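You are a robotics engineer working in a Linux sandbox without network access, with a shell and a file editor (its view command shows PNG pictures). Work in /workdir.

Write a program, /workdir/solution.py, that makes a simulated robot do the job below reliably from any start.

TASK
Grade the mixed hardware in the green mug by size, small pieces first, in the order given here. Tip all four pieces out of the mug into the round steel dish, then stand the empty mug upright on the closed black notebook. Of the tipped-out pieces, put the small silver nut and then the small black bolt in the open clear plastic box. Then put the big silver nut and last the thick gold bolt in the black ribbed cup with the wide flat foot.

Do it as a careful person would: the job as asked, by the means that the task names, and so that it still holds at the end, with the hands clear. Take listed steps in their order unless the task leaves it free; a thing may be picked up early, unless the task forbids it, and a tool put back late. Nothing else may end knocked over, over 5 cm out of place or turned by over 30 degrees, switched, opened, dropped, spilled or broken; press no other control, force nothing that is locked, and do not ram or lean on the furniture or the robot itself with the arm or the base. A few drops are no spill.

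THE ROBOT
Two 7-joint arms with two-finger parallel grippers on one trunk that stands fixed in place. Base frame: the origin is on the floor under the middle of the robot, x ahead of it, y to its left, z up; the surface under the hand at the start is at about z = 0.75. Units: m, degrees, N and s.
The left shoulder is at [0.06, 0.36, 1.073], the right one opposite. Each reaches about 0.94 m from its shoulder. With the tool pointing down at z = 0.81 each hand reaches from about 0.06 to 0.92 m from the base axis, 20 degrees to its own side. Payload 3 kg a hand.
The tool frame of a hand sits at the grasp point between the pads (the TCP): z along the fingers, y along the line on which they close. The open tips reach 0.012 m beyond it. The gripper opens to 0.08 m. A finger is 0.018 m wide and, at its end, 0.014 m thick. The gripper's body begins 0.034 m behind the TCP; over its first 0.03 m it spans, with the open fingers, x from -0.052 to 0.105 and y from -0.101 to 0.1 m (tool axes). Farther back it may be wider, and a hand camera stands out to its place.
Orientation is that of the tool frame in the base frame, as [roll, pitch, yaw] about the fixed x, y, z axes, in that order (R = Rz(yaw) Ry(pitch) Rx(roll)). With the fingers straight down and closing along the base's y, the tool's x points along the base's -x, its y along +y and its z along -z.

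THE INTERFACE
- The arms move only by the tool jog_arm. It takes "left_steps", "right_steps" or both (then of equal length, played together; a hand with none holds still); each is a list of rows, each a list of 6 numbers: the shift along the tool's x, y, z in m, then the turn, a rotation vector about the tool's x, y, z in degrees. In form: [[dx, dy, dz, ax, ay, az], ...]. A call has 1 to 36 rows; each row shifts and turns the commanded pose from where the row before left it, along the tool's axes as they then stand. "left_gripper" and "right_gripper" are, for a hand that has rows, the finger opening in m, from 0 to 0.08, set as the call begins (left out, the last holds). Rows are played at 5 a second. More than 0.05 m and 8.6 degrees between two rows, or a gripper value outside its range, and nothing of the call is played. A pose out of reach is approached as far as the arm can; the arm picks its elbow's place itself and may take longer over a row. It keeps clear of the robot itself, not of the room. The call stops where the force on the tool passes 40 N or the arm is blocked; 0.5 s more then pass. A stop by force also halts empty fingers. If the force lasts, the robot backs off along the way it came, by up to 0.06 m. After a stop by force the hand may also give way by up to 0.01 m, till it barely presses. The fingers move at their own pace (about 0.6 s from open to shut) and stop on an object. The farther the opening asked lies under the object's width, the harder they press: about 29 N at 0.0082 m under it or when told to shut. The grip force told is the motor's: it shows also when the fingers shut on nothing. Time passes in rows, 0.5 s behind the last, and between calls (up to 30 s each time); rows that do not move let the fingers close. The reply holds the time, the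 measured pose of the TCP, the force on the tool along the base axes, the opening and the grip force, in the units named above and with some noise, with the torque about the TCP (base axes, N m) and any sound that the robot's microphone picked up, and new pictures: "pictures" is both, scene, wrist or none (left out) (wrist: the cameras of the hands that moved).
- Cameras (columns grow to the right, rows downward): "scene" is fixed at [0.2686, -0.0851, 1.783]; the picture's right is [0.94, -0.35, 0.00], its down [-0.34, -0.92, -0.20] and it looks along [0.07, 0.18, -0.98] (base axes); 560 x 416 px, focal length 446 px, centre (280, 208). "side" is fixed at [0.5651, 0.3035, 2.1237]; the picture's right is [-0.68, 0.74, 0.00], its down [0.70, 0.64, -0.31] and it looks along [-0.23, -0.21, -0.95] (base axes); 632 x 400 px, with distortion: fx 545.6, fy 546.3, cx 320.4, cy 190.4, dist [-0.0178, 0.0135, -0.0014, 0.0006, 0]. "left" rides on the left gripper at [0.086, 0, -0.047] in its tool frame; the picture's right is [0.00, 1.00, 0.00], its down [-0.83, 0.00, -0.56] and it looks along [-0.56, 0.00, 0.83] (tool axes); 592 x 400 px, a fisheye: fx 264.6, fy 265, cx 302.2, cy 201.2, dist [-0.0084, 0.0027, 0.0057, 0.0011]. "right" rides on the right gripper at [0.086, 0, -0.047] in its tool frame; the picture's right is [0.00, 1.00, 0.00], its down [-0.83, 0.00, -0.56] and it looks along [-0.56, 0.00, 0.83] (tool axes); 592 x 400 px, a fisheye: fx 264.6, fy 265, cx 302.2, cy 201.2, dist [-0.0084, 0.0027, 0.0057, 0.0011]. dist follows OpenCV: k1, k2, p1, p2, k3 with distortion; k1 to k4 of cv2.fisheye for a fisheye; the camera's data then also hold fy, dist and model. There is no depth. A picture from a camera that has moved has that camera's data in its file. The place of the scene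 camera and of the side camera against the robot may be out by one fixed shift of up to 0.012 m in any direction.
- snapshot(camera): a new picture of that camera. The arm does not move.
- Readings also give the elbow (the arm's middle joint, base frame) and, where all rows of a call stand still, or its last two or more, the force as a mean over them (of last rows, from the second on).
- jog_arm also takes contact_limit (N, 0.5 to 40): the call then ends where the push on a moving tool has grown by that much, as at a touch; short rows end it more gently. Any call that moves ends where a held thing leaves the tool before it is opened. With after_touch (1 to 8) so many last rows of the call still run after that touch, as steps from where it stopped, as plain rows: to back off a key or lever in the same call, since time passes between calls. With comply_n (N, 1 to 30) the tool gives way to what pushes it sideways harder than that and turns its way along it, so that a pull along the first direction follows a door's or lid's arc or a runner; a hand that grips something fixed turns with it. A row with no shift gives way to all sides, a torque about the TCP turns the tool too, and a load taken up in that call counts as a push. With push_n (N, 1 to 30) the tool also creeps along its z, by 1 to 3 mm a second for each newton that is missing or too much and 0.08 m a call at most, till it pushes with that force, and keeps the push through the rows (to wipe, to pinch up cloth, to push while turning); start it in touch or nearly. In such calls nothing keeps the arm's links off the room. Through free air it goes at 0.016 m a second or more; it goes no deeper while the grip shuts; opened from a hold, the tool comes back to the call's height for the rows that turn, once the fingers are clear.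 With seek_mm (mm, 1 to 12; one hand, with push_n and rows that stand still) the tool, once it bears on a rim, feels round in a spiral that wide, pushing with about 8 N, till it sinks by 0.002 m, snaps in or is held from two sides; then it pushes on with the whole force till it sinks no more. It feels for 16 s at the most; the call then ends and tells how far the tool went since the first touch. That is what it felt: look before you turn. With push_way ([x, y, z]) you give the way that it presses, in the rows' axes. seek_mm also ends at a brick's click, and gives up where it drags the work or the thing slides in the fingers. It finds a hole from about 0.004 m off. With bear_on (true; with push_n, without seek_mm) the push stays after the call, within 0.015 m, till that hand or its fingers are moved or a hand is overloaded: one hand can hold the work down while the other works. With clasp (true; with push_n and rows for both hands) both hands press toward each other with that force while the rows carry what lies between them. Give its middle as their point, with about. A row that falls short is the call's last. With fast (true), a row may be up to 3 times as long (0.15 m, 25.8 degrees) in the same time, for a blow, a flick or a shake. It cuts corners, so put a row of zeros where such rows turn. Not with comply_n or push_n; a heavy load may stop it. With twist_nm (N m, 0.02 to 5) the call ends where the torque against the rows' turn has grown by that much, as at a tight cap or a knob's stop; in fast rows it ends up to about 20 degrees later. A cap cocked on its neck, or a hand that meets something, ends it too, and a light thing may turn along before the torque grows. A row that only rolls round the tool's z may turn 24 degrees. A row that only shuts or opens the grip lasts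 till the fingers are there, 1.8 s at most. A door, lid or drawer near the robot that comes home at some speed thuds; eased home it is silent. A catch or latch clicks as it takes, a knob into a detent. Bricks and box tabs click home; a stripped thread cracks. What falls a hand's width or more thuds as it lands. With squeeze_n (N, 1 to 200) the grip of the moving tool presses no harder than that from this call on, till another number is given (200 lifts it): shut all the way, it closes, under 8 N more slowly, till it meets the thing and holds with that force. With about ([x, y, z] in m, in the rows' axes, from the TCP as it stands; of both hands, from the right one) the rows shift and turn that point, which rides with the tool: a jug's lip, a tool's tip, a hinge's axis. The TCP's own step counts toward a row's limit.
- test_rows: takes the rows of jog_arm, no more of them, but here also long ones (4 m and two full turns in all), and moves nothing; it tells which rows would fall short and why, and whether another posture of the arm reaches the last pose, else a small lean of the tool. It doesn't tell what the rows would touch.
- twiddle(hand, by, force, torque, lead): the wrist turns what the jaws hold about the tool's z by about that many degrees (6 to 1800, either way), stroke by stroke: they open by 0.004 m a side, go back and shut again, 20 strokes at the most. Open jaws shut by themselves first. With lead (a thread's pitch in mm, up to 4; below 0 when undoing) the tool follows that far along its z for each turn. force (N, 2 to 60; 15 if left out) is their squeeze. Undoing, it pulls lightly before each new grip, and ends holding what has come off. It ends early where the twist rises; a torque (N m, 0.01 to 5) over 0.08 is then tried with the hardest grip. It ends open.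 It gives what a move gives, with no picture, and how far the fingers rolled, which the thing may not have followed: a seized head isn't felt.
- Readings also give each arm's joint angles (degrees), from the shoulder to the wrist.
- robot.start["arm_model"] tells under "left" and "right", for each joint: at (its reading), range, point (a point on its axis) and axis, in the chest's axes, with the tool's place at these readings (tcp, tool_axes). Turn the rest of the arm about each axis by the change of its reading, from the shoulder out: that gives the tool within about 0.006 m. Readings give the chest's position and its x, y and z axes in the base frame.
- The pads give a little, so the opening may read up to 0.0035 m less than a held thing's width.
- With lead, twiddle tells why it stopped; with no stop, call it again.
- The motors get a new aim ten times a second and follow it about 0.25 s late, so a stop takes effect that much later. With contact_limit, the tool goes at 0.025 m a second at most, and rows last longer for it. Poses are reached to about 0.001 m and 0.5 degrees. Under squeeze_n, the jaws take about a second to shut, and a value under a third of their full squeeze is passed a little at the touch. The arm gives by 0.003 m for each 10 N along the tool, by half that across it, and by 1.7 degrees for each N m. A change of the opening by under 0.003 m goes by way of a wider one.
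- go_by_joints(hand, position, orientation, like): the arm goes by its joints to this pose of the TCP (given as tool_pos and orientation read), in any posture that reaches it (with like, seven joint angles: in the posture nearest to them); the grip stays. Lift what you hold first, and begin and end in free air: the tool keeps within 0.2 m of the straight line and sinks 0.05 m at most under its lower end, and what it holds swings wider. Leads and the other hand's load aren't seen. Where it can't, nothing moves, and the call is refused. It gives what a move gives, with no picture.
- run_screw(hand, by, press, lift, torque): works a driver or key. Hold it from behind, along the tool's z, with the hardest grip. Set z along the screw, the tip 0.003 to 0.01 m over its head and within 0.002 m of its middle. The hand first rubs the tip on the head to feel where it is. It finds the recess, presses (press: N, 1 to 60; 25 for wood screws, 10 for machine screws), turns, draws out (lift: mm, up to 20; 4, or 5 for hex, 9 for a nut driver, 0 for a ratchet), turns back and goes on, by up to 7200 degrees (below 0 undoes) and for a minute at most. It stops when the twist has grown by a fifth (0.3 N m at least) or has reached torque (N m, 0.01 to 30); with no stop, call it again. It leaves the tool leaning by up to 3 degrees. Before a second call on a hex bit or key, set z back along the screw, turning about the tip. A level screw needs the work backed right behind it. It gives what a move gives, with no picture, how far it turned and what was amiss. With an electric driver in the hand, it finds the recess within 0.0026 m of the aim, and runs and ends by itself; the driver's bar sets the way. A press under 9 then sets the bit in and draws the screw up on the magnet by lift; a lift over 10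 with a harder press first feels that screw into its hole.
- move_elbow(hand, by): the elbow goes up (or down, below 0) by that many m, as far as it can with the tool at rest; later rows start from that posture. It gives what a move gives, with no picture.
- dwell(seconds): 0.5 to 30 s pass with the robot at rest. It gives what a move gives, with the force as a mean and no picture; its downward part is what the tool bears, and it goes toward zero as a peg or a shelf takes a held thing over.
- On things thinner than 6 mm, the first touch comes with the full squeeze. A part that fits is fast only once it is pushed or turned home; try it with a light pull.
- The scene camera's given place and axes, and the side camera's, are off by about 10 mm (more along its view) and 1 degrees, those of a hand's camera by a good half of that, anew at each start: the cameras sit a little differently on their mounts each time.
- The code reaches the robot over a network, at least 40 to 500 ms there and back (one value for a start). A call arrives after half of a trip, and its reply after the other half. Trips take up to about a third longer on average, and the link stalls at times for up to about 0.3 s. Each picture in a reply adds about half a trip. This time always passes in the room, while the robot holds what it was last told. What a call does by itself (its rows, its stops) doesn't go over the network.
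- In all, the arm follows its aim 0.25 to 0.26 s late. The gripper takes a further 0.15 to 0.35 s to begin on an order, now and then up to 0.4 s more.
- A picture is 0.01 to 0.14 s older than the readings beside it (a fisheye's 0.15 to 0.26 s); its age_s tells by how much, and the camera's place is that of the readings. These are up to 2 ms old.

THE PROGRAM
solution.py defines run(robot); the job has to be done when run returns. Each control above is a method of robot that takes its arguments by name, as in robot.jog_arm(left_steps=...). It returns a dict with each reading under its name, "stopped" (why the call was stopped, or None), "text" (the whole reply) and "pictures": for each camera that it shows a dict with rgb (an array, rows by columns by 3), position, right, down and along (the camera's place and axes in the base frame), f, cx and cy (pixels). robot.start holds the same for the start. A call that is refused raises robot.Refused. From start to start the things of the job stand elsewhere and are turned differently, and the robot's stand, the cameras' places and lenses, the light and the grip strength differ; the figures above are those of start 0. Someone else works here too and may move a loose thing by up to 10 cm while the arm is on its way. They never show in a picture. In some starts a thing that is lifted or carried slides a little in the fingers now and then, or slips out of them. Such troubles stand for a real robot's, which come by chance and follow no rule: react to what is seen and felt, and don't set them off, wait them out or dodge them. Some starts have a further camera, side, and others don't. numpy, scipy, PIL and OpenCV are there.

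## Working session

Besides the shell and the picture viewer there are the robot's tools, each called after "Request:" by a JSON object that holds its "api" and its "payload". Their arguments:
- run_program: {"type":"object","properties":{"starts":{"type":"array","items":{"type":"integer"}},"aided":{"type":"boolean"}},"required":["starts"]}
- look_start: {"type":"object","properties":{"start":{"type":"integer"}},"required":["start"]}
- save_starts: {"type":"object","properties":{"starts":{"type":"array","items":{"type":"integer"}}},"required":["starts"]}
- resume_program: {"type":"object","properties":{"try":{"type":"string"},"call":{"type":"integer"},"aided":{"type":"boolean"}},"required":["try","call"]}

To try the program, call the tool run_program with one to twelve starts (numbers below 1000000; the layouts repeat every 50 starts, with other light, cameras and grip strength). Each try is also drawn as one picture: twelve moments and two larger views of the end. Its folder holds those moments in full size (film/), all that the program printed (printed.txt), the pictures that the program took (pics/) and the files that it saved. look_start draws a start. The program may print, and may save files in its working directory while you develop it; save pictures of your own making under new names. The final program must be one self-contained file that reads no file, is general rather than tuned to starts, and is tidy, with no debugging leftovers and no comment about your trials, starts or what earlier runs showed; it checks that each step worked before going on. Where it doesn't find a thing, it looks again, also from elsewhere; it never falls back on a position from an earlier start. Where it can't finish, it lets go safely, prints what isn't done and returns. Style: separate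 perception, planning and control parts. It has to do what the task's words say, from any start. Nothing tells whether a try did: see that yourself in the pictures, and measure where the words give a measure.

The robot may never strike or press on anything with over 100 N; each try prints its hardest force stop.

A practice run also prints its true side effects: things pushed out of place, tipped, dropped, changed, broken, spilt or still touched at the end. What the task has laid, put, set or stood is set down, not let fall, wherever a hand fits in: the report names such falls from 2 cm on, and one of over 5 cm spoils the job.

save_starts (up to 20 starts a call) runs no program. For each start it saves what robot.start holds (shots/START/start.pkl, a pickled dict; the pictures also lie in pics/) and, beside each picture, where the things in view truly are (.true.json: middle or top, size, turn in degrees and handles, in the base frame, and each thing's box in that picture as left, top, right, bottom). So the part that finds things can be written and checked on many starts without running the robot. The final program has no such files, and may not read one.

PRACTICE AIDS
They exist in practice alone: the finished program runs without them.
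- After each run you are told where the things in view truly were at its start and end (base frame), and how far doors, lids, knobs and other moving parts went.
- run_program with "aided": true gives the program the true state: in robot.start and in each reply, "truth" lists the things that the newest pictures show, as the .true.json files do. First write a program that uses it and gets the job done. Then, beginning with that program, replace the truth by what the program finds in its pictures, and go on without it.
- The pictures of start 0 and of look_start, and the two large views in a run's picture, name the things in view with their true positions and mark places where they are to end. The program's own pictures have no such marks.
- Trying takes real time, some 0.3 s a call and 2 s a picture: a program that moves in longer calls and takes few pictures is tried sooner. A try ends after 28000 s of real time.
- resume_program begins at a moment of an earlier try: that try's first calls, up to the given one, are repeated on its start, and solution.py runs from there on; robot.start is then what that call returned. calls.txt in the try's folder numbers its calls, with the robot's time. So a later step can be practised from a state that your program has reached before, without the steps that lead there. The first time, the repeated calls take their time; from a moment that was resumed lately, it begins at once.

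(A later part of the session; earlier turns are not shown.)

```bash
cd /workdir && cat src/p6_control.py; cat dev/hooks.py; cat dev/lg.sh
```

```text
# ======================================================================================
# Control
# ======================================================================================

STILL = [[0.0] * 6]
MOST_ROWS = 36
STEP, SWING = 0.045, 8.0        # the longest shift and turn of a row


class Unfinished(Exception):
    """A step of the job cannot be done."""


class Setback(Exception):
    """An attempt has failed in a way that a fresh look may mend."""


class Unreached(Setback):
    """The arm has fallen short of a pose."""


class Slipped(Setback):
    """The hand has lost what it held."""


def rows_through(start, poses, step=STEP, swing=SWING, least=1):
    """Rows for jog_arm that lead from start through these poses."""
    rows, (place, axes) = [], start
    for goal, goal_axes in poses:
        rotation = Rotation.from_matrix(axes.T @ goal_axes).as_rotvec(degrees=True)
        count = max(least, int(np.ceil(max(np.linalg.norm(goal - place) / step, np.linalg.norm(rotation) / swing))))
        for _ in range(count):
            rows.append(np.r_[(goal - place) @ axes / count, rotation / count].tolist())
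            axes = axes @ Rotation.from_rotvec(rotation / count, degrees=True).as_matrix()
        place = goal
    return rows


class Hand:
    """One arm with its gripper and camera. Every move is reckoned from the measured pose."""

    def __init__(self, robot, side):
        self.robot, self.side = robot, side
        self.reach = Reach([0.06, 0.36 if side == "left" else -0.36, 1.073])
        self.mount = np.zeros(6)
        self.held = 0.0         # the width of what the fingers hold
        self.read(robot.start)
        self.easy_joints = self.reply[side + "_joint angles"]

    def read(self, reply):
        self.reply = reply
        self.pose = tool_pose(reply, self.side)
        self.width = reply[self.side + "_width"]

    def view(self):
        return View(self.reply, self.side, self.mount)

    def raised(self, rise):
        return self.pose[0] + rise * UP, self.pose[1]

    def miss(self, pose):
        """How far the tool is from a pose, with a degree counted as 1.5 mm."""
        angle = np.degrees(Rotation.from_matrix(self.pose[1].T @ pose[1]).magnitude())
        return max(np.linalg.norm(self.pose[0] - pose[0]), 0.0015 * angle)

    def play(self, rows, opening=None, picture=False, **options):
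        """Plays any number of rows and tells whether they were stopped."""
        if opening is not None:
            options[self.side + "_gripper"] = float(np.clip(opening, 0, FULL_OPEN))
        for first in range(0, len(rows), MOST_ROWS):
            if picture and first + MOST_ROWS >= len(rows):
                options["pictures"] = "wrist"
            self.read(self.robot.jog_arm(**{self.side + "_steps": rows[first:first + MOST_ROWS]}, **options))
            stopped = self.reply["stopped"]
            if self.held and (self.width < 0.3 * self.held or "left the tool" in (stopped or "")):
                self.held = 0.0
                self.play(STILL)
                raise Slipped("it has slipped from the fingers")
            if stopped:
                return True
        return False

    def move(self, poses, step=STEP, swing=SWING, rest=0, **options):
        """Moves through poses in free air, and checks that the last is reached."""
        if self.play(rows_through(self.pose, poses, step, swing) + STILL * rest, **options):
            self.play(rows_through(self.pose, [self.raised(0.02)]))
            raise Setback("the arm was stopped")
        if self.miss(poses[-1]) > 0.008:
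            self.play(STILL * 3)
        if self.miss(poses[-1]) > 0.008:
            self.play(rows_through(poses[-1], [self.pose]))
            raise Unreached("the arm has fallen short")

    def look(self, poses, **options):
        self.move(poses, rest=3, picture=True, **options)
        return self.view()

    def feel(self, pose, slow, step=0.002, limit=3.0):
        """Goes down to a pose, with short rows over the last slow part, and stops at a touch.
        Tells how far above the pose it has ended."""
        near = pose[0] + min(slow, self.pose[0][2] - pose[0][2]) * UP, pose[1]
        self.play(rows_through(self.pose, [near], 0.005) + rows_through(near, [pose], step), contact_limit=limit)
        return self.pose[0][2] - pose[0][2]

    def shut(self, squeeze, least, most):
        """Shuts the fingers and tells whether they hold something of the expected width."""
        jammed = self.play(STILL * 3, opening=0.0, squeeze_n=squeeze)
        self.held = self.width if least < self.width < most and not jammed else 0.0
        return bool(self.held)

    def open(self, opening):
        self.held = 0.0
        self.play(STILL * 3, opening=opening)

    def unwind(self):
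        """Brings the arm back to an easy posture, well above the table."""
        place = at(self.reach.shoulder + 0.42 * heading(self.reach.bearing(self.pose[0])), 1.0)
        self.play(rows_through(self.pose, [self.raised(max(0.95 - self.pose[0][2], 0.0))]))
        try:
            self.read(self.robot.go_by_joints(hand=self.side, position=place.tolist(), like=self.easy_joints,
                                              orientation=[180.0, 0.0, float(wrap(self.reach.bearing(place) + 180))]))
        except self.robot.Refused:
            pass


def look_with_both(hands, poses):
    """Moves the hands together and gives their views."""
    count = max(len(rows_through(hand.pose, [pose])) for hand, pose in zip(hands, poses))
    rows = [rows_through(hand.pose, [pose], least=count) + STILL * 3 for hand, pose in zip(hands, poses)]
    for first in range(0, count + 3, MOST_ROWS):
        steps = {hand.side + "_steps": own[first:first + MOST_ROWS] for hand, own in zip(hands, rows)}
        reply = hands[0].robot.jog_arm(**steps, pictures="wrist")
        for hand in hands:
            hand.read(reply)
        if reply["stopped"]:
            break
    return [hand.view() for hand in hands]




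# ---- development hooks (not part of the final program) ----
import pickle as _pk, time as _time, traceback as _tb, builtins as _bi
np.set_printoptions(precision=1, suppress=True, linewidth=200)
_log = open('log.txt', 'w'); _T = {}; _now = [0.0, 0]; _saved = []
_NAMES = {SMALL_NUT: 'six-millimetre nut', BLACK_BOLT: 'short five-millimetre bolt', BIG_NUT: 'ten-millimetre nut', GOLD_BOLT: 'short eight-millimetre bolt',
          MUG: 'mug', DISH: 'steel parts dish', NOTEBOOK: 'notebook', BOX: 'spares box', CUP: 'ribbed end cap'}
def _L(*a): _bi.print('%3d %5.1f' % (_now[1], _now[0]), *a, file=_log, flush=True)
def print(*a): _L('PRINT', *a); _bi.print('%.0f' % _now[0], *a)
class _Robot:
    def __init__(s, r): s._r = r; s.start = r.start; s.Refused = r.Refused; s._take(r.start)
    def _take(s, r):
        _now[0] = r['time_s']; r['_call'] = _now[1]
        for t in r.get('truth') or []: _T[t['name']] = t
        if r.get('pictures'):
            q = {k: v for k, v in r.items() if k not in ('text', 'pictures', 'arm_model')}
            q['pictures'] = {k: {**p, 'rgb': cv2.imencode('.png', p['rgb'])[1]} for k, p in r['pictures'].items() if k in ('left', 'right')}
            _saved.append(('pic', _now[1], q))
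    def __getattr__(s, n):
        def call(**k):
            r = getattr(s._r, n)(**k); _now[1] += 1; s._take(r)
            for side in ('left', 'right'):
                if side + '_steps' in k or k.get('hand') == side:
                    _L('  .', side[0], n[:3], len(k.get(side + '_steps', [])), {a: b for a, b in k.items() if a in ('contact_limit', 'push_n', side + '_gripper')} or '', np.array(r[side + '_tool_pos']) * 1e3,
                       'w%.1f' % (r[side + '_width'] * 1e3), 'f', np.array(r[side + '_contact_force']), 'q', np.round(r[side + '_joint angles']).astype(int), 'PIC' if r.get('pictures') else '', (r['stopped'] or '')[:70])
            return r
        return call
_vi = View.__init__
def _view_init(self, reply, side, mount=np.zeros(6)): _vi(self, reply, side, mount); self.key = (reply['_call'], side)
View.__init__ = _view_init
def _true(x):
    t = _T.get(_NAMES.get(x))
    if not t: return None
    c = np.array(t['centre'])
    if x is MUG and t.get('handles'): c = c - 0.019 * unit(at(np.subtract(t['handles'][0], t['centre']), 0))
    return c
def _wrap(name, after):
    f = globals()[name]
    def g(*a, **k):
        t = _time.process_time(); r = f(*a, **k); after(r, _time.process_time() - t, *a, **k); return r
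    globals()[name] = g
def _a_thing(r, dt, views, shape, middle, reach, yaws, enough, taken=()):
    c = _true(shape); _saved.append(('thing', _now[1], [v.key for v in views], shape.name, middle, reach, r and (r.foot, r.yaw, r.score), c))
    _L('find', shape.name, len(views), 'r%.2f z%.0f' % (reach, middle[2] * 1e3), 'NONE' if r is None else '%.2f' % r.score + ' at %s' % (r.foot[:2] * 1e3) + (' err %s' % ((r.foot - c)[:2] * 1e3) if c is not None else ''))
def _a_pieces(r, dt, views, kinds, site):
    _saved.append(('pieces', _now[1], [v.key for v in views], [k.name for k in kinds], (site.shape.name, site.foot, site.yaw), {k.name: (p.middle, p.axes, p.score) for k, p in r.items()}, {k.name: _true(k) for k in kinds}))
    for k in kinds:
        c = _true(k); p = r.get(k)
        _L('piece', site.shape.name, '|', k.name, 'UNSEEN' if p is None else '%.2f tilt %.0f' % (p.score, np.degrees(np.arccos(0.99999 * p.axes[2, 2]))) + ' at %s' % ((p.middle - site.floor) * 1e3),
           '' if c is None else ('err %s' % ((p.middle - c) * 1e3) if p else 'true %s' % ((c - site.floor) * 1e3)))
_wrap('best_match', _a_thing); _wrap('find_pieces', _a_pieces)
_wrap('calibrate', lambda r, dt, views, table: (_saved.append(('mount', views[0].key[1], r[0])), _L('calib', r[0] * 1e3, r[1] * 1e3)))
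_wrap('plan_grasp', lambda r, dt, reach, piece, *a: _L('grasp', piece.kind.name, r and 'firm' * int(r.firm) + ' cost %.1f width %.1f open %.1f at %s lean %.0f' % (r.cost, r.width * 1e3, r.opening * 1e3, r.pose[0] * 1e3, np.degrees(np.arccos(-0.999999 * r.pose[1][2, 2]))), '%.1fs' % dt))
_wrap('plan_release', lambda r, dt, reach, grasp, opening, vessel, *a: _L('release', vessel.shape.name, r and 'at %s tips %.1f lean %.0f' % ((r[0] - vessel.floor) * 1e3, (r[0][2] - TIP - vessel.floor[2]) * 1e3, np.degrees(np.arccos(-0.999999 * r[1][2, 2]))), '%.1fs' % dt))
_wrap('plan_drag', lambda r, dt, reach, piece, *a: _L('DRAG', piece.kind.name, r and (r[0][0] * 1e3, r[1] * 1e3)))
_wrap('mug_in_hand', lambda r, dt, view, hold: _L('inhand', 'pivot %.0f' % np.degrees(Rotation.from_matrix(r[1] @ hold[1].T).magnitude()), 'tilt %.0f' % np.degrees(np.arccos((view.tool[1] @ r[1])[2, 2])), 'true', _T.get('mug', {}).get('tilt')))
_wrap('best_silhouette', lambda r, dt, view, poses: _L('silhouette %.2f' % r[1], (poses[r[0]][0] - poses[len(poses) // 2][0]) * 1e3))
_wrap('is_there', lambda r, dt, view, thing: r or _L('NOT THERE', thing.shape.name, 'err', (thing.foot - _true(thing.shape))[:2] * 1e3))
_wrap('mug_is_empty', lambda r, dt, *a: _L('empty', r))
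_wrap('handle_side', lambda r, dt, *a: _L('handle', r))
_run = run
def run(robot):
    try: _run(_Robot(robot))
    except Exception: _L(_tb.format_exc()); _bi.print(_tb.format_exc()[-400:])
    finally: _pk.dump(_saved, open('saved.pkl', 'wb')); _L('END')
#!/bin/bash
# brief log
grep -v -E "^ *[0-9]+ +[0-9.]+   \. [lr] jog [0-9]+ +(\{'(left|right)_gripper': 0.08\})? *\[.*\] +(PIC)? *$" /workdir/runs/$1/log.txt | grep -v -E "calib|find .*r0.0[23].*at|_gripper.*PIC|r0.50|handle" | sed -E "s/ q \[[^]]*\]//; s/ f \[[^]]*\]//; s/stopped in row ([0-9]+).*/STOP\1/; s/(left|right)_gripper/g/; s/(0\.[0-9]{4})[0-9]+/\1/; s/ +/ /g; s/steel dish \| //; s/silver //; s/small black/black/; s/thick //; s/contact_limit/c/; s/\[ /[/g; s/ jog//; s/[{}']//g; s/^ ?([0-9]+) [0-9.]+/\1/" | cut -c1-${2:-130}
```

```bash
cd /workdir && cat src/p7_job.py
```

```text
# ======================================================================================
# The job
# ======================================================================================

ORDER = ((SMALL_NUT, BOX), (BLACK_BOLT, BOX), (BIG_NUT, CUP), (GOLD_BOLT, CUP))
# Place, yaw and pitch of the left camera while it surveys the table; the right one mirrors it.
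SURVEY = (((0.36, 0.22, 1.17), 0, 18), ((0.42, 0.36, 1.02), -55, 10), ((0.36, 0.30, 1.00), 0, -5),
          ((0.44, 0.28, 1.00), 55, 30), ((0.45, 0.28, 1.02), 0, 45), ((0.62, 0.16, 1.03), 0, 12))
WORK_AREA = (0.6, 0.05), 0.5
SEARCH_GRID = list(itertools.product((0.34, 0.53, 0.72), (-0.34, -0.17, 0.0, 0.17, 0.34)))
MOVED_BY = 0.125        # how far to search for a thing that someone may have moved


class Bench:
    """The two hands and what is known of the things on the table."""

    def __init__(self, robot):
        self.left, self.right = Hand(robot, "left"), Hand(robot, "right")
        self.table = 0.75
        self.things = {}
        self.doubted = None     # the place of a thing that the last check has not borne out

    def others(self, shape=None):
        return [thing for thing in self.things.values() if thing.shape is not shape]

    def survey(self):
        """Calibrates both cameras and finds the things."""
        hands = self.left, self.right
        views = [[hand.view() for hand in hands]]
        for (x, y, z), yaw, pitch in SURVEY:
            views.append(look_with_both(hands, [camera_pose((x, y, z), yaw, pitch),
                                                camera_pose((x, -y - 0.05, z), -yaw, pitch)]))
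        levels = []
        for hand, own in zip(hands, zip(*views)):
            hand.mount, level = calibrate(own, self.table)
            levels.append(level)
        self.table = float(np.mean(levels))
        overview = [view for pair in views[:2] + views[-3:] for view in pair]
        for shape in (MUG, DISH, NOTEBOOK, BOX, CUP):
            thing = find_thing(overview, shape, at(WORK_AREA[0], self.table), WORK_AREA[1], self.others())
            if thing:
                self.things[shape] = thing

    def travel(self, hand, goal, **options):
        """Takes a hand over everything to a pose."""
        level = self.table + 0.1 if apart(hand.pose[0], goal[0]) > 0.12 else 0.0
        hand.move(plan_transfer(hand.reach, hand.pose, goal, level, self.others()), **options)

    def park(self, hand):
        """Takes a hand out of the other's way."""
        place = np.array([0.4, 0.5 * np.sign(hand.reach.shoulder[1]), 1.1])
        if apart(hand.pose[0], place) > 0.02:
            self.travel(hand, (place, downward(hand.reach.bearing(place))))

    def look_down(self, hand, target, tips, yaw, offset, **options):
        """A view of a point from nearly overhead; None if the hand cannot get there."""
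        pose = plan_vantage(hand.reach, target, target - offset * heading(yaw), tips, yaw, self.others())
        if pose is None:
            return None
        self.travel(hand, pose, rest=3, picture=True, **options)
        return hand.view()

    def support(self, point):
        """The height of the surface under a point."""
        return max([self.table] + [thing.floor[2] for thing in self.others(MUG) if thing.holds(point)])

    def recognise(self, view, shape, spot, reach, lookalikes=()):
        """Looks for a thing around a spot; the mug may stand on another thing."""
        if shape is not MUG:
            taken = [thing for thing in self.others(shape) if thing.shape is not MUG]
            return find_thing([view], shape, at(spot, self.table), reach, [*taken, *lookalikes])
        levels = [self.table] + [base.floor[2] for base in self.others()
                                 if base.shape in (NOTEBOOK, DISH) and base.holds(at(spot, 0), -reach)]
        found = [find_thing([view], shape, at(spot, level), reach, lookalikes) for level in levels]
        found = [mug for mug in found if mug and abs(self.support(mug.foot) - mug.foot[2]) < 0.004]
        return max(found, key=lambda mug: mug.score, default=None)

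    def home_in(self, hand, shape, spot, higher, lookalikes, **options):
        """Looks at a spot and follows what shows there till it is right below; gives it with the view."""
        for rise in (higher, 0.0, 0.0):
            target = at(spot, self.table + shape.top.z)
            view = self.look_down(hand, target, target[2] + 0.06 + rise, hand.reach.easy_way(spot), 0.05, **options)
            thing = view and self.recognise(view, shape, spot, MOVED_BY + rise, lookalikes)
            if not thing:
                break
            if apart(thing.foot, spot) < 0.02 and not rise:
                return thing, view
            spot = thing.foot
        return None, None

    def is_genuine(self, hand, thing, view):
        """Whether views from two sides bear out a find: from above alone, other things may look the same."""
        top = thing.foot + thing.shape.top.z * UP
        sides = [self.look_down(hand, top, top[2] + 0.06, hand.reach.easy_way(top) + off, 0.09) for off in (60, -60)]
        return find_thing([view, *filter(None, sides)], thing.shape, thing.foot, 0.025) is not None

    def locate(self, hand, shape, **options):
        """Finds a thing from right above it: where it was last, or else by a search; gives it with the view."""
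        known, lookalikes = self.things.get(shape), []
        near = known.foot if known else WORK_AREA[0]
        spots = [(near, 0.0)] if known else []
        spots += [(spot, 0.1) for spot in [near, *sorted(SEARCH_GRID, key=lambda spot: apart(spot, near))]]
        for spot, higher in spots:
            thing, view = self.home_in(hand, shape, spot, higher, lookalikes, **options)
            if not thing:
                continue
            as_expected = known and self.doubted is None and apart(thing.foot, near) < 0.02
            if as_expected or self.is_genuine(hand, thing, view):
                self.things[shape] = thing
                return thing, view
            lookalikes.append(thing)
        raise Unfinished(f"the {shape.name} is nowhere to be seen")

    def confirm(self, view, shape):
        """Checks with a last view that a thing still stands where the plan has it. The hand may hide much
        of a vessel, so a doubt about one is let pass when a thorough look has just cleared it."""
        thing, doubted, self.doubted = self.things.get(shape), self.doubted, None
        if thing is None or shape is not MUG and doubted is not None and apart(doubted, thing.foot) < 0.004:
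            return
        if not is_there(view, thing):
            self.doubted = thing.foot
            raise Setback(f"the {shape.name} has moved")


def persist(attempt, hand, tries, failure):
    """Repeats an attempt until it tells of success."""
    for _ in range(tries):
        try:
            if attempt():
                return
        except Setback as setback:
            print(f"{failure}: {setback}; trying again")
            if isinstance(setback, Unreached):
                hand.unwind()
    raise Unfinished(failure)


class MugWork:
    """Emptying the mug and standing it on the notebook, with the right hand."""

    def __init__(self, bench):
        self.bench, self.hand = bench, bench.right
        self.poured = False

    def take(self):
        """Pinches the mug's wall and lifts it."""
        bench, hand = self.bench, self.hand
        if MUG not in bench.things:                     # it has slipped, and should stand below the hand
            below = hand.pose[0] + hand.pose[1] @ MUG_HOLD[0]
            bench.things[MUG] = Thing(MUG, at(below, bench.support(below)), 0.0, 0.0)
            hand.move([hand.raised(max(bench.table + 0.18 - hand.pose[0][2], 0.02))])
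        mug, view = bench.locate(hand, MUG, opening=FULL_OPEN)
        path = plan_mug_grip(hand.reach, mug, handle_side([view], mug))
        if path is None:
            raise Unfinished("the mug is out of reach")
        above, on_rim = path
        bench.confirm(hand.look([(above[0] + 0.03 * UP, above[1]), above], opening=0.036), MUG)
        if hand.feel(on_rim, 0.0, limit=4.0) > 0.004 or not hand.shut(200, 0.003, 0.011):
            hand.open(0.036)
            hand.move([hand.raised(0.05)], step=0.02)
            raise Setback("the fingers have missed the mug's wall")
        del bench.things[MUG]
        hand.move([hand.raised(0.06)], step=0.015)

    def glance(self, shape):
        """Carries the mug up to a thing and finds that thing anew; gives it, and how the mug sits."""
        bench, hand = self.bench, self.hand
        spot = bench.things[shape].foot
        for shift in np.array([(0, 0), (0, 0), (0.05, 0), (-0.05, 0), (0, 0.05), (0, -0.05)]):
            path = plan_glance(hand.reach, spot + at(shift, 0), shape.top.half_x + 0.08, bench.table + 0.175, bench.others())
            if path is None:
                continue
            view = hand.look(path, step=0.035, swing=7.0)
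            thing = bench.recognise(view, shape, spot, MOVED_BY)
            if thing and apart(thing.foot, spot) < 0.025:
                bench.things[shape] = thing
                return thing, mug_in_hand(view, MUG_HOLD)
            spot = thing.foot if thing else spot
        raise Unfinished(f"the {shape.name} is not to be seen within reach")

    def pour(self):
        if not self.hand.held:
            self.take()
        dish, hold = self.glance(DISH)
        path = plan_pour(self.hand.reach, hold, dish)
        if path is None:
            raise Unfinished("the dish is out of reach")
        descent, swirl, emptying, ascent = path
        self.hand.move(descent, step=0.02, swing=6.0)
        self.hand.move(swirl)
        self.hand.move(emptying, swing=3.0, rest=1)
        self.poured = True
        self.hand.move(ascent, step=0.03, swing=7.0)

    def set_down(self, hold, foot):
        """Lowers the mug until it stands, and lets go."""
        hand = self.hand
        path = plan_stand(hand.reach, hold, foot)
        if path is None:
            raise Unfinished("the place for the mug is out of reach")
        hand.move(path, step=0.025, swing=7.0, rest=1)
        if not 0.003 < hand.feel(hand.raised(-0.022), 0.022, 0.003, 4.0):
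            hand.move([hand.raised(0.05)], step=0.02)
            raise Setback("the mug has found nothing to stand on")
        hand.open(0.03)
        self.bench.things[MUG] = Thing(MUG, foot, 0.0, 0.0)
        hand.move([hand.raised(0.05)], step=0.02)

    def stand(self):
        """Stands the mug on the notebook and tells whether it is seen there, upright and empty."""
        bench = self.bench
        if not self.hand.held:
            self.take()
        notebook, hold = self.glance(NOTEBOOK)
        self.set_down(hold, notebook.floor)
        mug, view = bench.locate(self.hand, MUG, opening=FULL_OPEN)
        notebook = bench.things[NOTEBOOK] = bench.recognise(view, NOTEBOOK, notebook.foot, MOVED_BY) or notebook
        self.poured = mug_is_empty(view, mug)
        return self.poured and notebook.holds(mug.foot, MUG.base.corner)

    def attempt(self):
        if not self.poured:
            self.pour()
        return self.stand()

    def run(self):
        for shape in (MUG, DISH, NOTEBOOK):
            if shape not in self.bench.things:
                self.bench.locate(self.hand, shape)
        persist(self.attempt, self.hand, 8, "the mug does not stand empty on the notebook")
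        self.bench.park(self.hand)

    def let_go(self):
        """Stands a mug that is still held on the notebook."""
        if self.hand.held:
            self.set_down(MUG_HOLD, self.bench.things[NOTEBOOK].floor)


class Grading:
    """Moving the pieces from the dish to their vessels, with the left hand."""

    def __init__(self, bench):
        self.bench, self.hand = bench, bench.left
        self.loose = [kind for kind, _ in ORDER]
        self.graded = {BOX: {}, CUP: {}}
        self.failed = []        # grasps that have come to nothing, as (place, yaw)
        self.shifted = []       # the kinds that have been moved to make room, in turn
        self.dragged = []       # those of them that were dragged
        self.variation = itertools.cycle((0, 18, -18))      # of the yaws from which a site is seen
        self.grasp = None
        self.fallen = None      # where the piece at hand was last known to be, if not in the dish

    def inspect(self, site, kinds, count=5):
        """Finds pieces on a site, with views from all round; gives the site as it now stands, too."""
        bench, hand = self.bench, self.hand
        for _ in range(3):
            middle = hand.reach.bearing(site.foot) + hand.reach.easy_yaw + next(self.variation)
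            yaws = middle + np.linspace(-1, 1, count) * min(115, 40 * (count - 1))
            if wrap(azimuth(hand.pose[1][:, 1]) - 90, middle) > middle:
                yaws = yaws[::-1]
            tips = max(site.floor[2] + (0.065 if site.shape is PATCH else 0.045), site.rim[2] + 0.015)
            offset = min(0.05, site.shape.top.half_y + 0.012)
            views = [bench.look_down(hand, site.floor, tips, yaw, offset, opening=FULL_OPEN) for yaw in yaws]
            views = [view for view in views if view]
            if len(views) < 2:
                break
            if site.shape is PATCH:
                return site, find_pieces(views, kinds, site)
            seen = find_again(views, site)
            if seen:
                bench.things[site.shape] = seen
                return seen, find_pieces(views, kinds, seen)
            site, _ = bench.locate(hand, site.shape)
        raise Setback(f"the {site.shape.name} cannot be seen well")

    def plan(self, site, piece, pieces):
        """A grasp for a piece; None if it is covered, or is to be laid flat first."""
        neighbours = [other for other in pieces.values() if other is not piece]
        too_tall = piece.kind is GOLD_BOLT and piece.stands and site.shape is DISH
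        if too_tall and self.dragged.count(piece.kind) < 3 or any(covers(other, piece) for other in neighbours):
            return None
        floor = max(site.floor[2], piece.bottom - 0.005)
        return plan_grasp(self.hand.reach, piece, floor, neighbours, self.bench.others(), self.failed)

    def pick(self, site, grasp):
        bench, hand = self.bench, self.hand
        place, axes = grasp.pose
        above = at(place, max(grasp.clear + 0.004, site.rim[2] + TIP + 0.006)), axes
        bench.travel(hand, above, opening=grasp.opening, rest=3, picture=True)
        bench.confirm(hand.view(), site.shape)
        hand.move([(at(place, grasp.clear), axes)], step=0.005, rest=1, contact_limit=3.0)
        self.failed.append((place + TIP * axes[:, 2], azimuth(axes[:, 1]) - 90))
        short = hand.feel(grasp.pose, 0.012)
        if hand.reply["stopped"] and short < 0.002:
            hand.move([hand.raised(SKIM)])
        if short > 0.002 or not hand.shut(SQUEEZE, 0.5 * grasp.kind.narrowest, grasp.width + 0.002):
            hand.open(grasp.opening)
            hand.move([above], step=0.015)
            raise Setback(f"the fingers have missed the {grasp.kind.name}")
        self.grasp = grasp
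        hand.move([above], step=0.012)
        self.failed = []

    def put(self, vessel, inside):
        """Sets the held piece down in a vessel."""
        bench, hand = self.bench, self.hand
        opening = max(hand.held, self.grasp.kind.narrowest) + 0.004
        pose = plan_release(hand.reach, self.grasp, opening, vessel, inside, bench.others())
        if pose is None:
            raise Unfinished(f"the hand finds no way into the {vessel.shape.name}")
        above = at(pose[0], max(pose[0][2], vessel.rim[2] + TIP) + 0.018), pose[1]
        bench.travel(hand, above, rest=3, picture=True)
        bench.confirm(hand.view(), vessel.shape)
        if hand.feel(pose, 0.006, 0.003) > 0.008 and hand.pose[0][2] > vessel.rim[2] + TIP - 0.003:
            hand.move([above], step=0.015)
            raise Setback(f"the hand has met the {vessel.shape.name}")
        hand.open(opening)
        hand.move([above], step=0.012)

    def drag(self, dish, piece, pieces):
        """Draws a piece into the open with the shut finger tips."""
        bench, hand = self.bench, self.hand
        neighbours = [other for other in pieces.values() if other is not piece]
        plan = plan_drag(hand.reach, piece, neighbours, bench.others(), dish.floor)
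        if plan is None:
            raise Setback(f"the {piece.kind.name} is out of reach")
        (place, axes), shift = plan
        above = at(place, max(place[2], dish.rim[2] + TIP) + 0.008), axes
        bench.travel(hand, above, opening=0.0, rest=3, picture=True)
        bench.confirm(hand.view(), DISH)
        hand.feel((place - 0.004 * UP, axes), 0.01, limit=2.0)
        hand.play(STILL * 3 + rows_through(hand.pose, [(hand.pose[0] + shift, axes)], 0.003), push_n=3)
        hand.move([(at(hand.pose[0], above[0][2]), axes)], step=0.015)

    def make_room(self, dish, kind, pieces):
        """Moves the piece that is most in the way of this kind, or that piece itself."""
        target = pieces.get(kind)

        def merit(piece):
            nearness = -200 * gap_between(piece, target) + 3 * covers(piece, target) if target and piece is not target else 0
            return nearness + 100 * piece.middle[2] - 1.5 * self.shifted.count(piece.kind) - (piece is target)

        near = [piece for piece in pieces.values() if target is None or gap_between(piece, target) < 0.02]
        near = sorted(near, key=merit, reverse=True)
        if not near:
            raise Setback("the dish looks empty")
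        for piece in near:
            grasp = self.shifted.count(piece.kind) < (3 if target else 1) and self.plan(dish, piece, pieces)
            if grasp and grasp.cost < 2 * GOOD_GRASP:
                self.shifted.append(piece.kind)
                self.pick(dish, grasp)
                if piece is not target or not grasp.firm:
                    self.put(dish, list(pieces.values()))
                return
        self.shifted.append(near[0].kind)
        self.dragged.append(near[0].kind)
        self.drag(dish, near[0], pieces)

    def search(self, kind):
        """Looks for a fallen piece around where it fell and back along its way; gives the site where it
        shows best and what is seen there."""
        bench, spot = self.bench, self.fallen
        sites = [bench.things[shape] for shape in (DISH, BOX, CUP)]
        way_back = np.linspace(spot, sites[0].foot, 2 + int(apart(spot, sites[0].foot) / 0.1))
        for patch in [*way_back[:-1], *(spot + 0.1 * heading(np.arange(0, 360, 60)))]:
            if not any(site.holds(patch, 0.02) for site in sites):
                sites.append(Thing(PATCH, at(patch, bench.support(patch)), 0.0, 0.0))
        sites.sort(key=lambda site: (not site.holds(spot), site.shape is not DISH, apart(site.foot, spot)))
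        finds = []
        for site in sites:
            kinds = self.loose if site.shape is DISH else [kind, *self.graded.get(site.shape, ())]
            try:
                site, pieces = self.inspect(site, kinds)
            except Setback:
                continue
            if kind in pieces:
                finds.append((site, pieces))
                if pieces[kind].score > kind.enough + 0.1:
                    break
        if not finds:
            raise Unfinished(f"the {kind.name} is nowhere to be seen")
        return max(finds, key=lambda find: find[1][kind].score)

    def fetch(self, kind, shape):
        """Takes a step towards holding the piece; tells whether it is found in its vessel instead."""
        if self.fallen is None:
            site, pieces = self.inspect(self.bench.things[DISH], self.loose)
        else:
            site, pieces = self.search(kind)
            self.fallen = None if site.shape is DISH else pieces[kind].middle
        if site.shape is shape and lies_deep(pieces[kind], site):
            self.graded[shape] = pieces
            return True
        grasp = kind in pieces and self.plan(site, pieces[kind], pieces)
        if grasp and (grasp.firm and grasp.cost < GOOD_GRASP or site.shape is not DISH):
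            self.pick(site, grasp)
        elif site.shape is not DISH:
            raise Unfinished(f"the {kind.name} cannot be gripped where it lies")
        elif kind not in pieces and len(self.shifted) > len(pieces):
            self.fallen = site.floor
        else:
            self.make_room(site, kind, pieces)
        return False

    def deliver(self, kind, shape):
        """Puts the held piece in its vessel and tells whether it is seen there."""
        before = self.bench.things.get(shape)
        vessel, _ = self.bench.locate(self.hand, shape)
        inside = list(self.graded[shape].values()) if before and apart(before.foot, vessel.foot) < 0.01 else []
        self.put(vessel, inside)
        self.fallen = vessel.floor
        vessel, pieces = self.inspect(vessel, [kind, *self.graded[shape]], 3)
        if kind not in pieces or not lies_deep(pieces[kind], vessel):
            return False
        self.graded[shape].update(pieces)
        return True

    def attempt(self, kind, shape):
        try:
            if self.hand.held and self.grasp.kind is not kind:
                self.put(self.bench.locate(self.hand, DISH)[0], [])
            if not self.hand.held and self.fetch(kind, shape):
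                return True
            return bool(self.hand.held) and self.deliver(kind, shape)
        except Slipped:
            if self.grasp.kind is kind:
                self.fallen = self.hand.pose[0]
            raise

    def run(self, kind, shape):
        self.shifted, self.dragged, self.fallen = [], [], None
        persist(lambda: self.attempt(kind, shape), self.hand, 16, f"the {kind.name} is not in the {shape.name}")
        self.loose.remove(kind)

    def let_go(self):
        """Puts a piece that is still held back in the dish."""
        if self.hand.held:
            self.put(self.bench.locate(self.hand, DISH)[0], [])


def run(robot):
    bench = Bench(robot)
    mug_work, grading = MugWork(bench), Grading(bench)
    steps = [("tip the pieces into the dish and stand the mug on the notebook", mug_work.run)]
    steps += [(f"put the {kind.name} in the {shape.name}", functools.partial(grading.run, kind, shape))
              for kind, shape in ORDER]
    try:
        bench.survey()
        bench.park(bench.left)
        while steps:
            steps[0][1]()
            steps.pop(0)
    except (Unfinished, Setback, robot.Refused) as trouble:
        print(f"Stopped: {trouble}. Not done: " + "; ".join(name for name, _ in steps) + ".")
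    for work in (mug_work, grading):
        try:
            work.let_go()
            bench.park(work.hand)
        except (Unfinished, Setback, robot.Refused) as trouble:
            print(f"The {work.hand.side} hand is not clear: {trouble}.")
```

```bash
cd /workdir && cat src/p4_pieces.py
```

```text
# ======================================================================================
# Perception: the nuts and bolts
# ======================================================================================

class Hardware:
    """The shape of a hexagon nut or bolt. Its z is its axis; a bolt's head is at the low end."""

    def __init__(self, name, flats, height, bore=0.0, shank=0.0, length=0.0, tint=None, enough=0.0):
        self.name, self.flats, self.height, self.shank, self.tint = name, flats, height, shank, tint
        self.length, self.enough, self.narrowest = height + length, enough, shank or height
        low, end = -self.length / 2, self.length / 2
        high = low + height
        sides = heading(np.arange(6) * 60.0)
        corners = heading(np.arange(6) * 60.0 + 30) * flats / np.sqrt(3) * 0.98
        spacing = flats / 6.5
        edges = []

        def line(a, b, first, second, radius=0.0):
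            count = max(2, int(round(np.linalg.norm(b - a) / spacing)))
            for part in (np.arange(count) + 0.5) / count:
                edges.append(np.r_[a + part * (b - a), (b - a) / count, first, second, radius])

        def ring(radius, z, face):
            for angle in np.arange(12) * 30.0:
                along = heading(angle + 90) * np.pi * radius / 6
                edges.append(np.r_[at(radius * heading(angle), z), along, face, face, 0.0])

        for i in range(6):
            line(at(corners[i - 1], low), at(corners[i], low), sides[i], -UP)
            line(at(corners[i - 1], high), at(corners[i], high), sides[i], UP)
            line(at(corners[i], low), at(corners[i], high), sides[i], sides[(i + 1) % 6])
        self.parts = [np.vstack([corners + low * UP, corners + high * UP])]
        if shank:
            for radius in (-shank / 2, shank / 2):
                line(high * UP, end * UP, UP, -UP, radius)
            ring(shank / 2 * 0.9, end, UP)
            rod = heading(np.arange(8) * 45.0) * shank / 2
            self.parts.append(np.vstack([rod + high * UP, rod + end * UP]))
        else:
            ring(bore / 2, low, -UP)
            ring(bore / 2, high, UP)
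        self.edges = np.array(edges, np.float32)
        self.hull = np.vstack(self.parts)
        self.core = np.outer(np.linspace(low + 0.002, end - 0.002, 8), UP).astype(np.float32)
        self.skin = np.vstack([self._skin(part) for part in self.parts])

    @staticmethod
    def _skin(part):
        """Points about a millimetre apart on the side of a prism."""
        low, high = np.split(part, 2)
        share = np.linspace(0, 1, 6, endpoint=False)[:, None, None]
        loop = (low + share * (np.roll(low, 1, 0) - low)).reshape(-1, 3)
        rise = high[0, 2] - low[0, 2]
        return np.vstack([loop + z * UP for z in np.linspace(0, rise, int(rise / 0.0015) + 2)])

    def attitudes(self):
        """A coarse set of the ways in which it may lie or lean, as rotation matrices."""
        if self.shank:
            table = [(95, 360, 36, (30,)), (65, 360, 18, (30,)), (120, 360, 18, (30,)),
                     (35, 360, 10, (30,)), (150, 360, 10, (30,)), (0, 60, 3, (0,))]
        else:
            table = [(0, 60, 5, (0,)), (90, 180, 15, (0,)), (25, 360, 10, (0, 30)), (55, 360, 12, (0, 30))]
        return np.array([turn(UP, yaw) @ turn(Y, tilt) @ turn(UP, roll) for tilt, span, count, rolls in table
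                         for yaw in np.arange(count) * span / count for roll in rolls], np.float32)


SMALL_NUT = Hardware("small silver nut", 0.010, 0.005, bore=0.0051, enough=0.22)
BIG_NUT = Hardware("big silver nut", 0.017, 0.008, bore=0.0086, enough=0.18)
BLACK_BOLT = Hardware("small black bolt", 0.008, 0.0035, shank=0.005, length=0.025, tint="black", enough=0.65)
GOLD_BOLT = Hardware("thick gold bolt", 0.013, 0.0053, shank=0.008, length=0.030, tint="gold", enough=0.5)


@dataclass
class Piece:
    kind: Hardware
    middle: np.ndarray
    axes: np.ndarray
    score: float

    def placed(self, points):
        return self.middle + points @ self.axes.T

    def cloud(self):
        return self.placed(self.kind.skin)

    @property
    def bottom(self):
        return self.placed(self.kind.hull)[:, 2].min()

    @property
    def stands(self):
        """Whether a bolt stands on end, or a nut on edge."""
        return abs(self.axes[2, 2]) > 0.8 if self.kind.shank else abs(self.axes[2, 2]) < 0.5


def gap_between(a, b):
    return np.linalg.norm(a.cloud()[::3, None] - b.cloud()[None, ::3], axis=-1).min()


def lies_deep(piece, vessel):
    """Whether a piece has come down into a vessel, and is not perched on its rim or on another piece."""
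    return piece.bottom < vessel.floor[2] + 0.013 and piece.middle[2] < vessel.rim[2] + 0.002


class CloseUp(Sheet):
    """A fine map of a spot with loose hardware, with the cues that the pieces are fitted to."""

    def __init__(self, view, middle, half):
        super().__init__(view, middle, half, 0.0004)
        self.fields = {"coarse": self.edges(0.3, 1.9), "fine": self.edges(0.2, 1.0)}
        smooth = blur(self.log, 1.0)
        yellow = smooth @ np.float32([-0.55, 1.0, -0.45])
        yellow -= np.median(yellow[self.clear > 0]) if self.clear.any() else 0.0
        bright = smooth.mean(2)
        dark = cv2.morphologyEx(bright, cv2.MORPH_CLOSE, np.ones((33, 33), np.uint8)) - bright
        gold = np.clip(yellow / 0.12 - 0.4, 0, 1) * (smooth[..., 0] > smooth[..., 1] - 0.05)
        self.tints = {"gold": gold * self.clear, "black": np.clip(dark / 0.6 - 0.8, 0, 1) * (1 - gold) * self.clear}
        self.taken = np.zeros(bright.shape, np.float32)

    def explain(self, piece):
        """Takes a fitted piece out of the cues, so that no other is fitted to it."""
        cover = np.zeros(self.clear.shape, np.uint8)
        for part in piece.kind.parts:
            fill_hull(cover, self.pixel(piece.placed(part)), 1)
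        self.taken = np.maximum(self.taken, cover)
        for field in self.fields.values():
            field[cv2.dilate(cover, disc(1)) > 0] = 0

    def ignore(self, loop):
        """Takes the edge along a known closed line out of the cues."""
        line = cv2.polylines(np.zeros_like(self.clear), [np.round(self.pixel(loop)).astype(np.int32)], True, 1, 7)
        for field in self.fields.values():
            field[line > 0] *= 0.3

    def agreement(self, kind, middles, axes, scale):
        """For each pose: edge support, length of visible edge, and share of the wanted tint."""
        edges = kind.edges
        offset = (middles - self.eye).astype(np.float32)
        towards = unit(np.einsum("hi,hij->hj", -offset, axes)).astype(np.float32)
        seen = (towards @ edges[:, 6:9].T > 0) | (towards @ edges[:, 9:12].T > 0)
        rays = offset[:, :, None] + (axes.reshape(-1, 3) @ edges[:, :3].T).reshape(len(axes), 3, -1)
        along = (axes.reshape(-1, 3) @ edges[:, 3:6].T).reshape(rays.shape)
        if kind.shank:
            rays += unit(np.cross(axes[:, :, 2], offset)).astype(np.float32)[:, :, None] * edges[:, 12]
        sx, sy = rays[:, 0] / rays[:, 2], rays[:, 1] / rays[:, 2]
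        depth = np.float32((self.corner[2] - self.eye[2]) / self.pitch)
        foot = ((self.eye - self.corner)[:2] / self.pitch).astype(np.float32)
        field = cv2.remap(self.fields[scale], foot[0] + depth * sx, foot[1] + depth * sy, cv2.INTER_LINEAR)
        tx, ty = along[:, 0] - sx * along[:, 2], along[:, 1] - sy * along[:, 2]
        size = np.sqrt(tx * tx + ty * ty) + np.float32(1e-7)
        support = (seen * ((tx * tx - ty * ty) * field[..., 0] + 2 * tx * ty * field[..., 1]) / size).sum(1)
        core = self.pixel(middles[:, None] + np.swapaxes(axes @ kind.core.T, 1, 2))
        tint = lookup(self.tints[kind.tint], core).mean(1) if kind.tint else -0.1 * lookup(self.taken, core).mean(1)
        return support, (seen * size).sum(1), tint


def pose_scores(maps, kind, spots, axes, scale):
    """Scores poses given as spots (x, y, height of the lowest point over the floor) and axes."""
    lowest = (axes[:, 2] @ kind.hull.T).min(1)
    middles = spots + np.outer(maps[0].corner[2] - lowest, UP)
    scores = np.empty(len(spots))
    for i in range(0, len(spots), 2000):
        part = slice(i, i + 2000)
        support, length, tint = np.mean([m.agreement(kind, middles[part], axes[part], scale) for m in maps], 0)
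        usual = 0.4 * np.linalg.norm(kind.edges[:, 3:6], axis=1).sum()
        scores[part] = support / np.sqrt(length * usual) + 0.6 * tint
    return scores - 12 * np.abs(spots[:, 2]), middles


def likely_spots(maps, kind, radius):
    """The places that show something like this piece; a bolt may also lie on top of another piece."""
    floor = maps[0].points[::4, ::4]
    inside = np.linalg.norm(floor - maps[0].points.mean((0, 1)), axis=-1) < radius
    if kind.tint:
        cues, heights, count = [m.tints[kind.tint] for m in maps], (0.004, 0.011, 0.018), 150
    else:
        cues = [blur(np.linalg.norm(m.fields["fine"], axis=2) ** 2, 0.35 * kind.flats / m.pitch) for m in maps]
        heights, count = (0.7 * kind.height,), 900
    interest = np.max([np.mean([lookup(cue, m.pixel(floor + z * UP)) for cue, m in zip(cues, maps)], 0)
                       for z in heights], 0)
    spots = floor[inside][np.argsort(-interest[inside])[:count]] * [1, 1, 0]
    return np.vstack([spots, spots + 0.013 * UP]) if kind.shank else spots


def fit_piece(maps, kind, radius):
    """The pose of this piece that agrees best with all the maps."""
    places, attitudes = likely_spots(maps, kind, radius), kind.attitudes()
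    spots, axes = np.repeat(places, len(attitudes), 0), np.tile(attitudes, (len(places), 1, 1))
    for some, keep in ((maps[::2], 4000), (maps, 400)):
        best = np.argsort(-pose_scores(some, kind, spots, axes, "coarse")[0])[:keep]
        spots, axes = spots[best], axes[best]
    rank = [np.sum(np.linalg.norm(spots[:i] - spot, axis=1) < 0.005) for i, spot in enumerate(spots)]
    seeds = np.flatnonzero(np.array(rank) < 10)[:48]
    spots, axes = spots[seeds], axes[seeds]
    random = np.random.default_rng(0)
    for step, size in enumerate(np.geomspace(1.0, 0.12, 20)):
        shape = (len(spots), 30, 3)
        change = random.normal(size=(2,) + shape) * (random.random((2,) + shape) < 0.6) * size
        change[:, :, 0] = 0
        tried = spots[:, None] + 0.0012 * change[0]
        tried[..., 2] = np.maximum(tried[..., 2], -0.0015)
        twist = change[1] * [0.003 / kind.length if kind.shank else 0.18, 0.003 / kind.length if kind.shank else 0.18, 0.2]
        turned = axes[:, None] @ Rotation.from_rotvec(twist.reshape(-1, 3)).as_matrix().reshape(shape + (3,))
        tried, turned = tried.reshape(-1, 3), turned.reshape(-1, 3, 3).astype(np.float32)
        scores, middles = pose_scores(maps, kind, tried, turned, "coarse" if step < 5 else "fine")
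        best = scores.reshape(shape[:2]).argmax(1) + shape[1] * np.arange(shape[0])
        best = best[np.argsort(-scores[best])[:48 if step < 11 else 12]]
        spots, axes = tried[best], turned[best]
    return Piece(kind, middles[best[0]], axes[0].astype(float), float(scores[best[0]]))


def find_pieces(views, kinds, site):
    """Those of these kinds that lie on the floor of a site. The big and the clear ones are fitted first."""
    radius = site.shape.walls[0].half_x
    maps = [CloseUp(view, site.floor, radius + 0.03) for view in views]
    if site.shape is not PATCH:
        for m in maps:
            m.ignore(site.foot + site.shape.base.points(90) @ turn(UP, site.yaw).T)
    paling = 0.65 if site.shape is BOX else 1.0      # the box's high walls keep the camera far from its floor
    found, fits, wanted = {}, {}, list(kinds)
    while wanted:
        big = [kind for kind in wanted if kind in (GOLD_BOLT, BIG_NUT)]
        fits = {kind: fits.get(kind) or fit_piece(maps, kind, radius) for kind in big or wanted}
        piece = fits.pop(max(fits, key=lambda kind: fits[kind].score - kind.enough))
        wanted.remove(piece.kind)
        if piece.score > paling * piece.kind.enough and site.holds(piece.middle):
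            found[piece.kind] = piece
            for m in maps:
                m.explain(piece)
            fits = {kind: fit for kind, fit in fits.items() if gap_between(fit, piece) > 0.004}
    floating = min([piece.bottom - site.floor[2] for piece in found.values()] + [0.0045])
    for piece in found.values():                     # the lowest piece truly lies on the floor
        piece.middle = piece.middle - floating * UP
    return found


def mug_is_empty(view, mug):
    """Whether the floor of the mug is plain."""
    sheet = Sheet(view, mug.floor, 0.04, 0.0007)
    bright = sheet.log.mean(2)
    sight = sheet.points + (view.eye - sheet.points) * (mug.rim[2] - mug.floor[2]) / (view.eye[2] - mug.floor[2])
    floor = (mug.distance(sheet.points, MUG.walls[0]) < -0.007) & (mug.distance(sight, MUG.walls[1]) < -0.005)
    return np.abs(blur(bright, 1.2) - blur(bright, 3.5))[floor].max(initial=0.0) < 0.22
```

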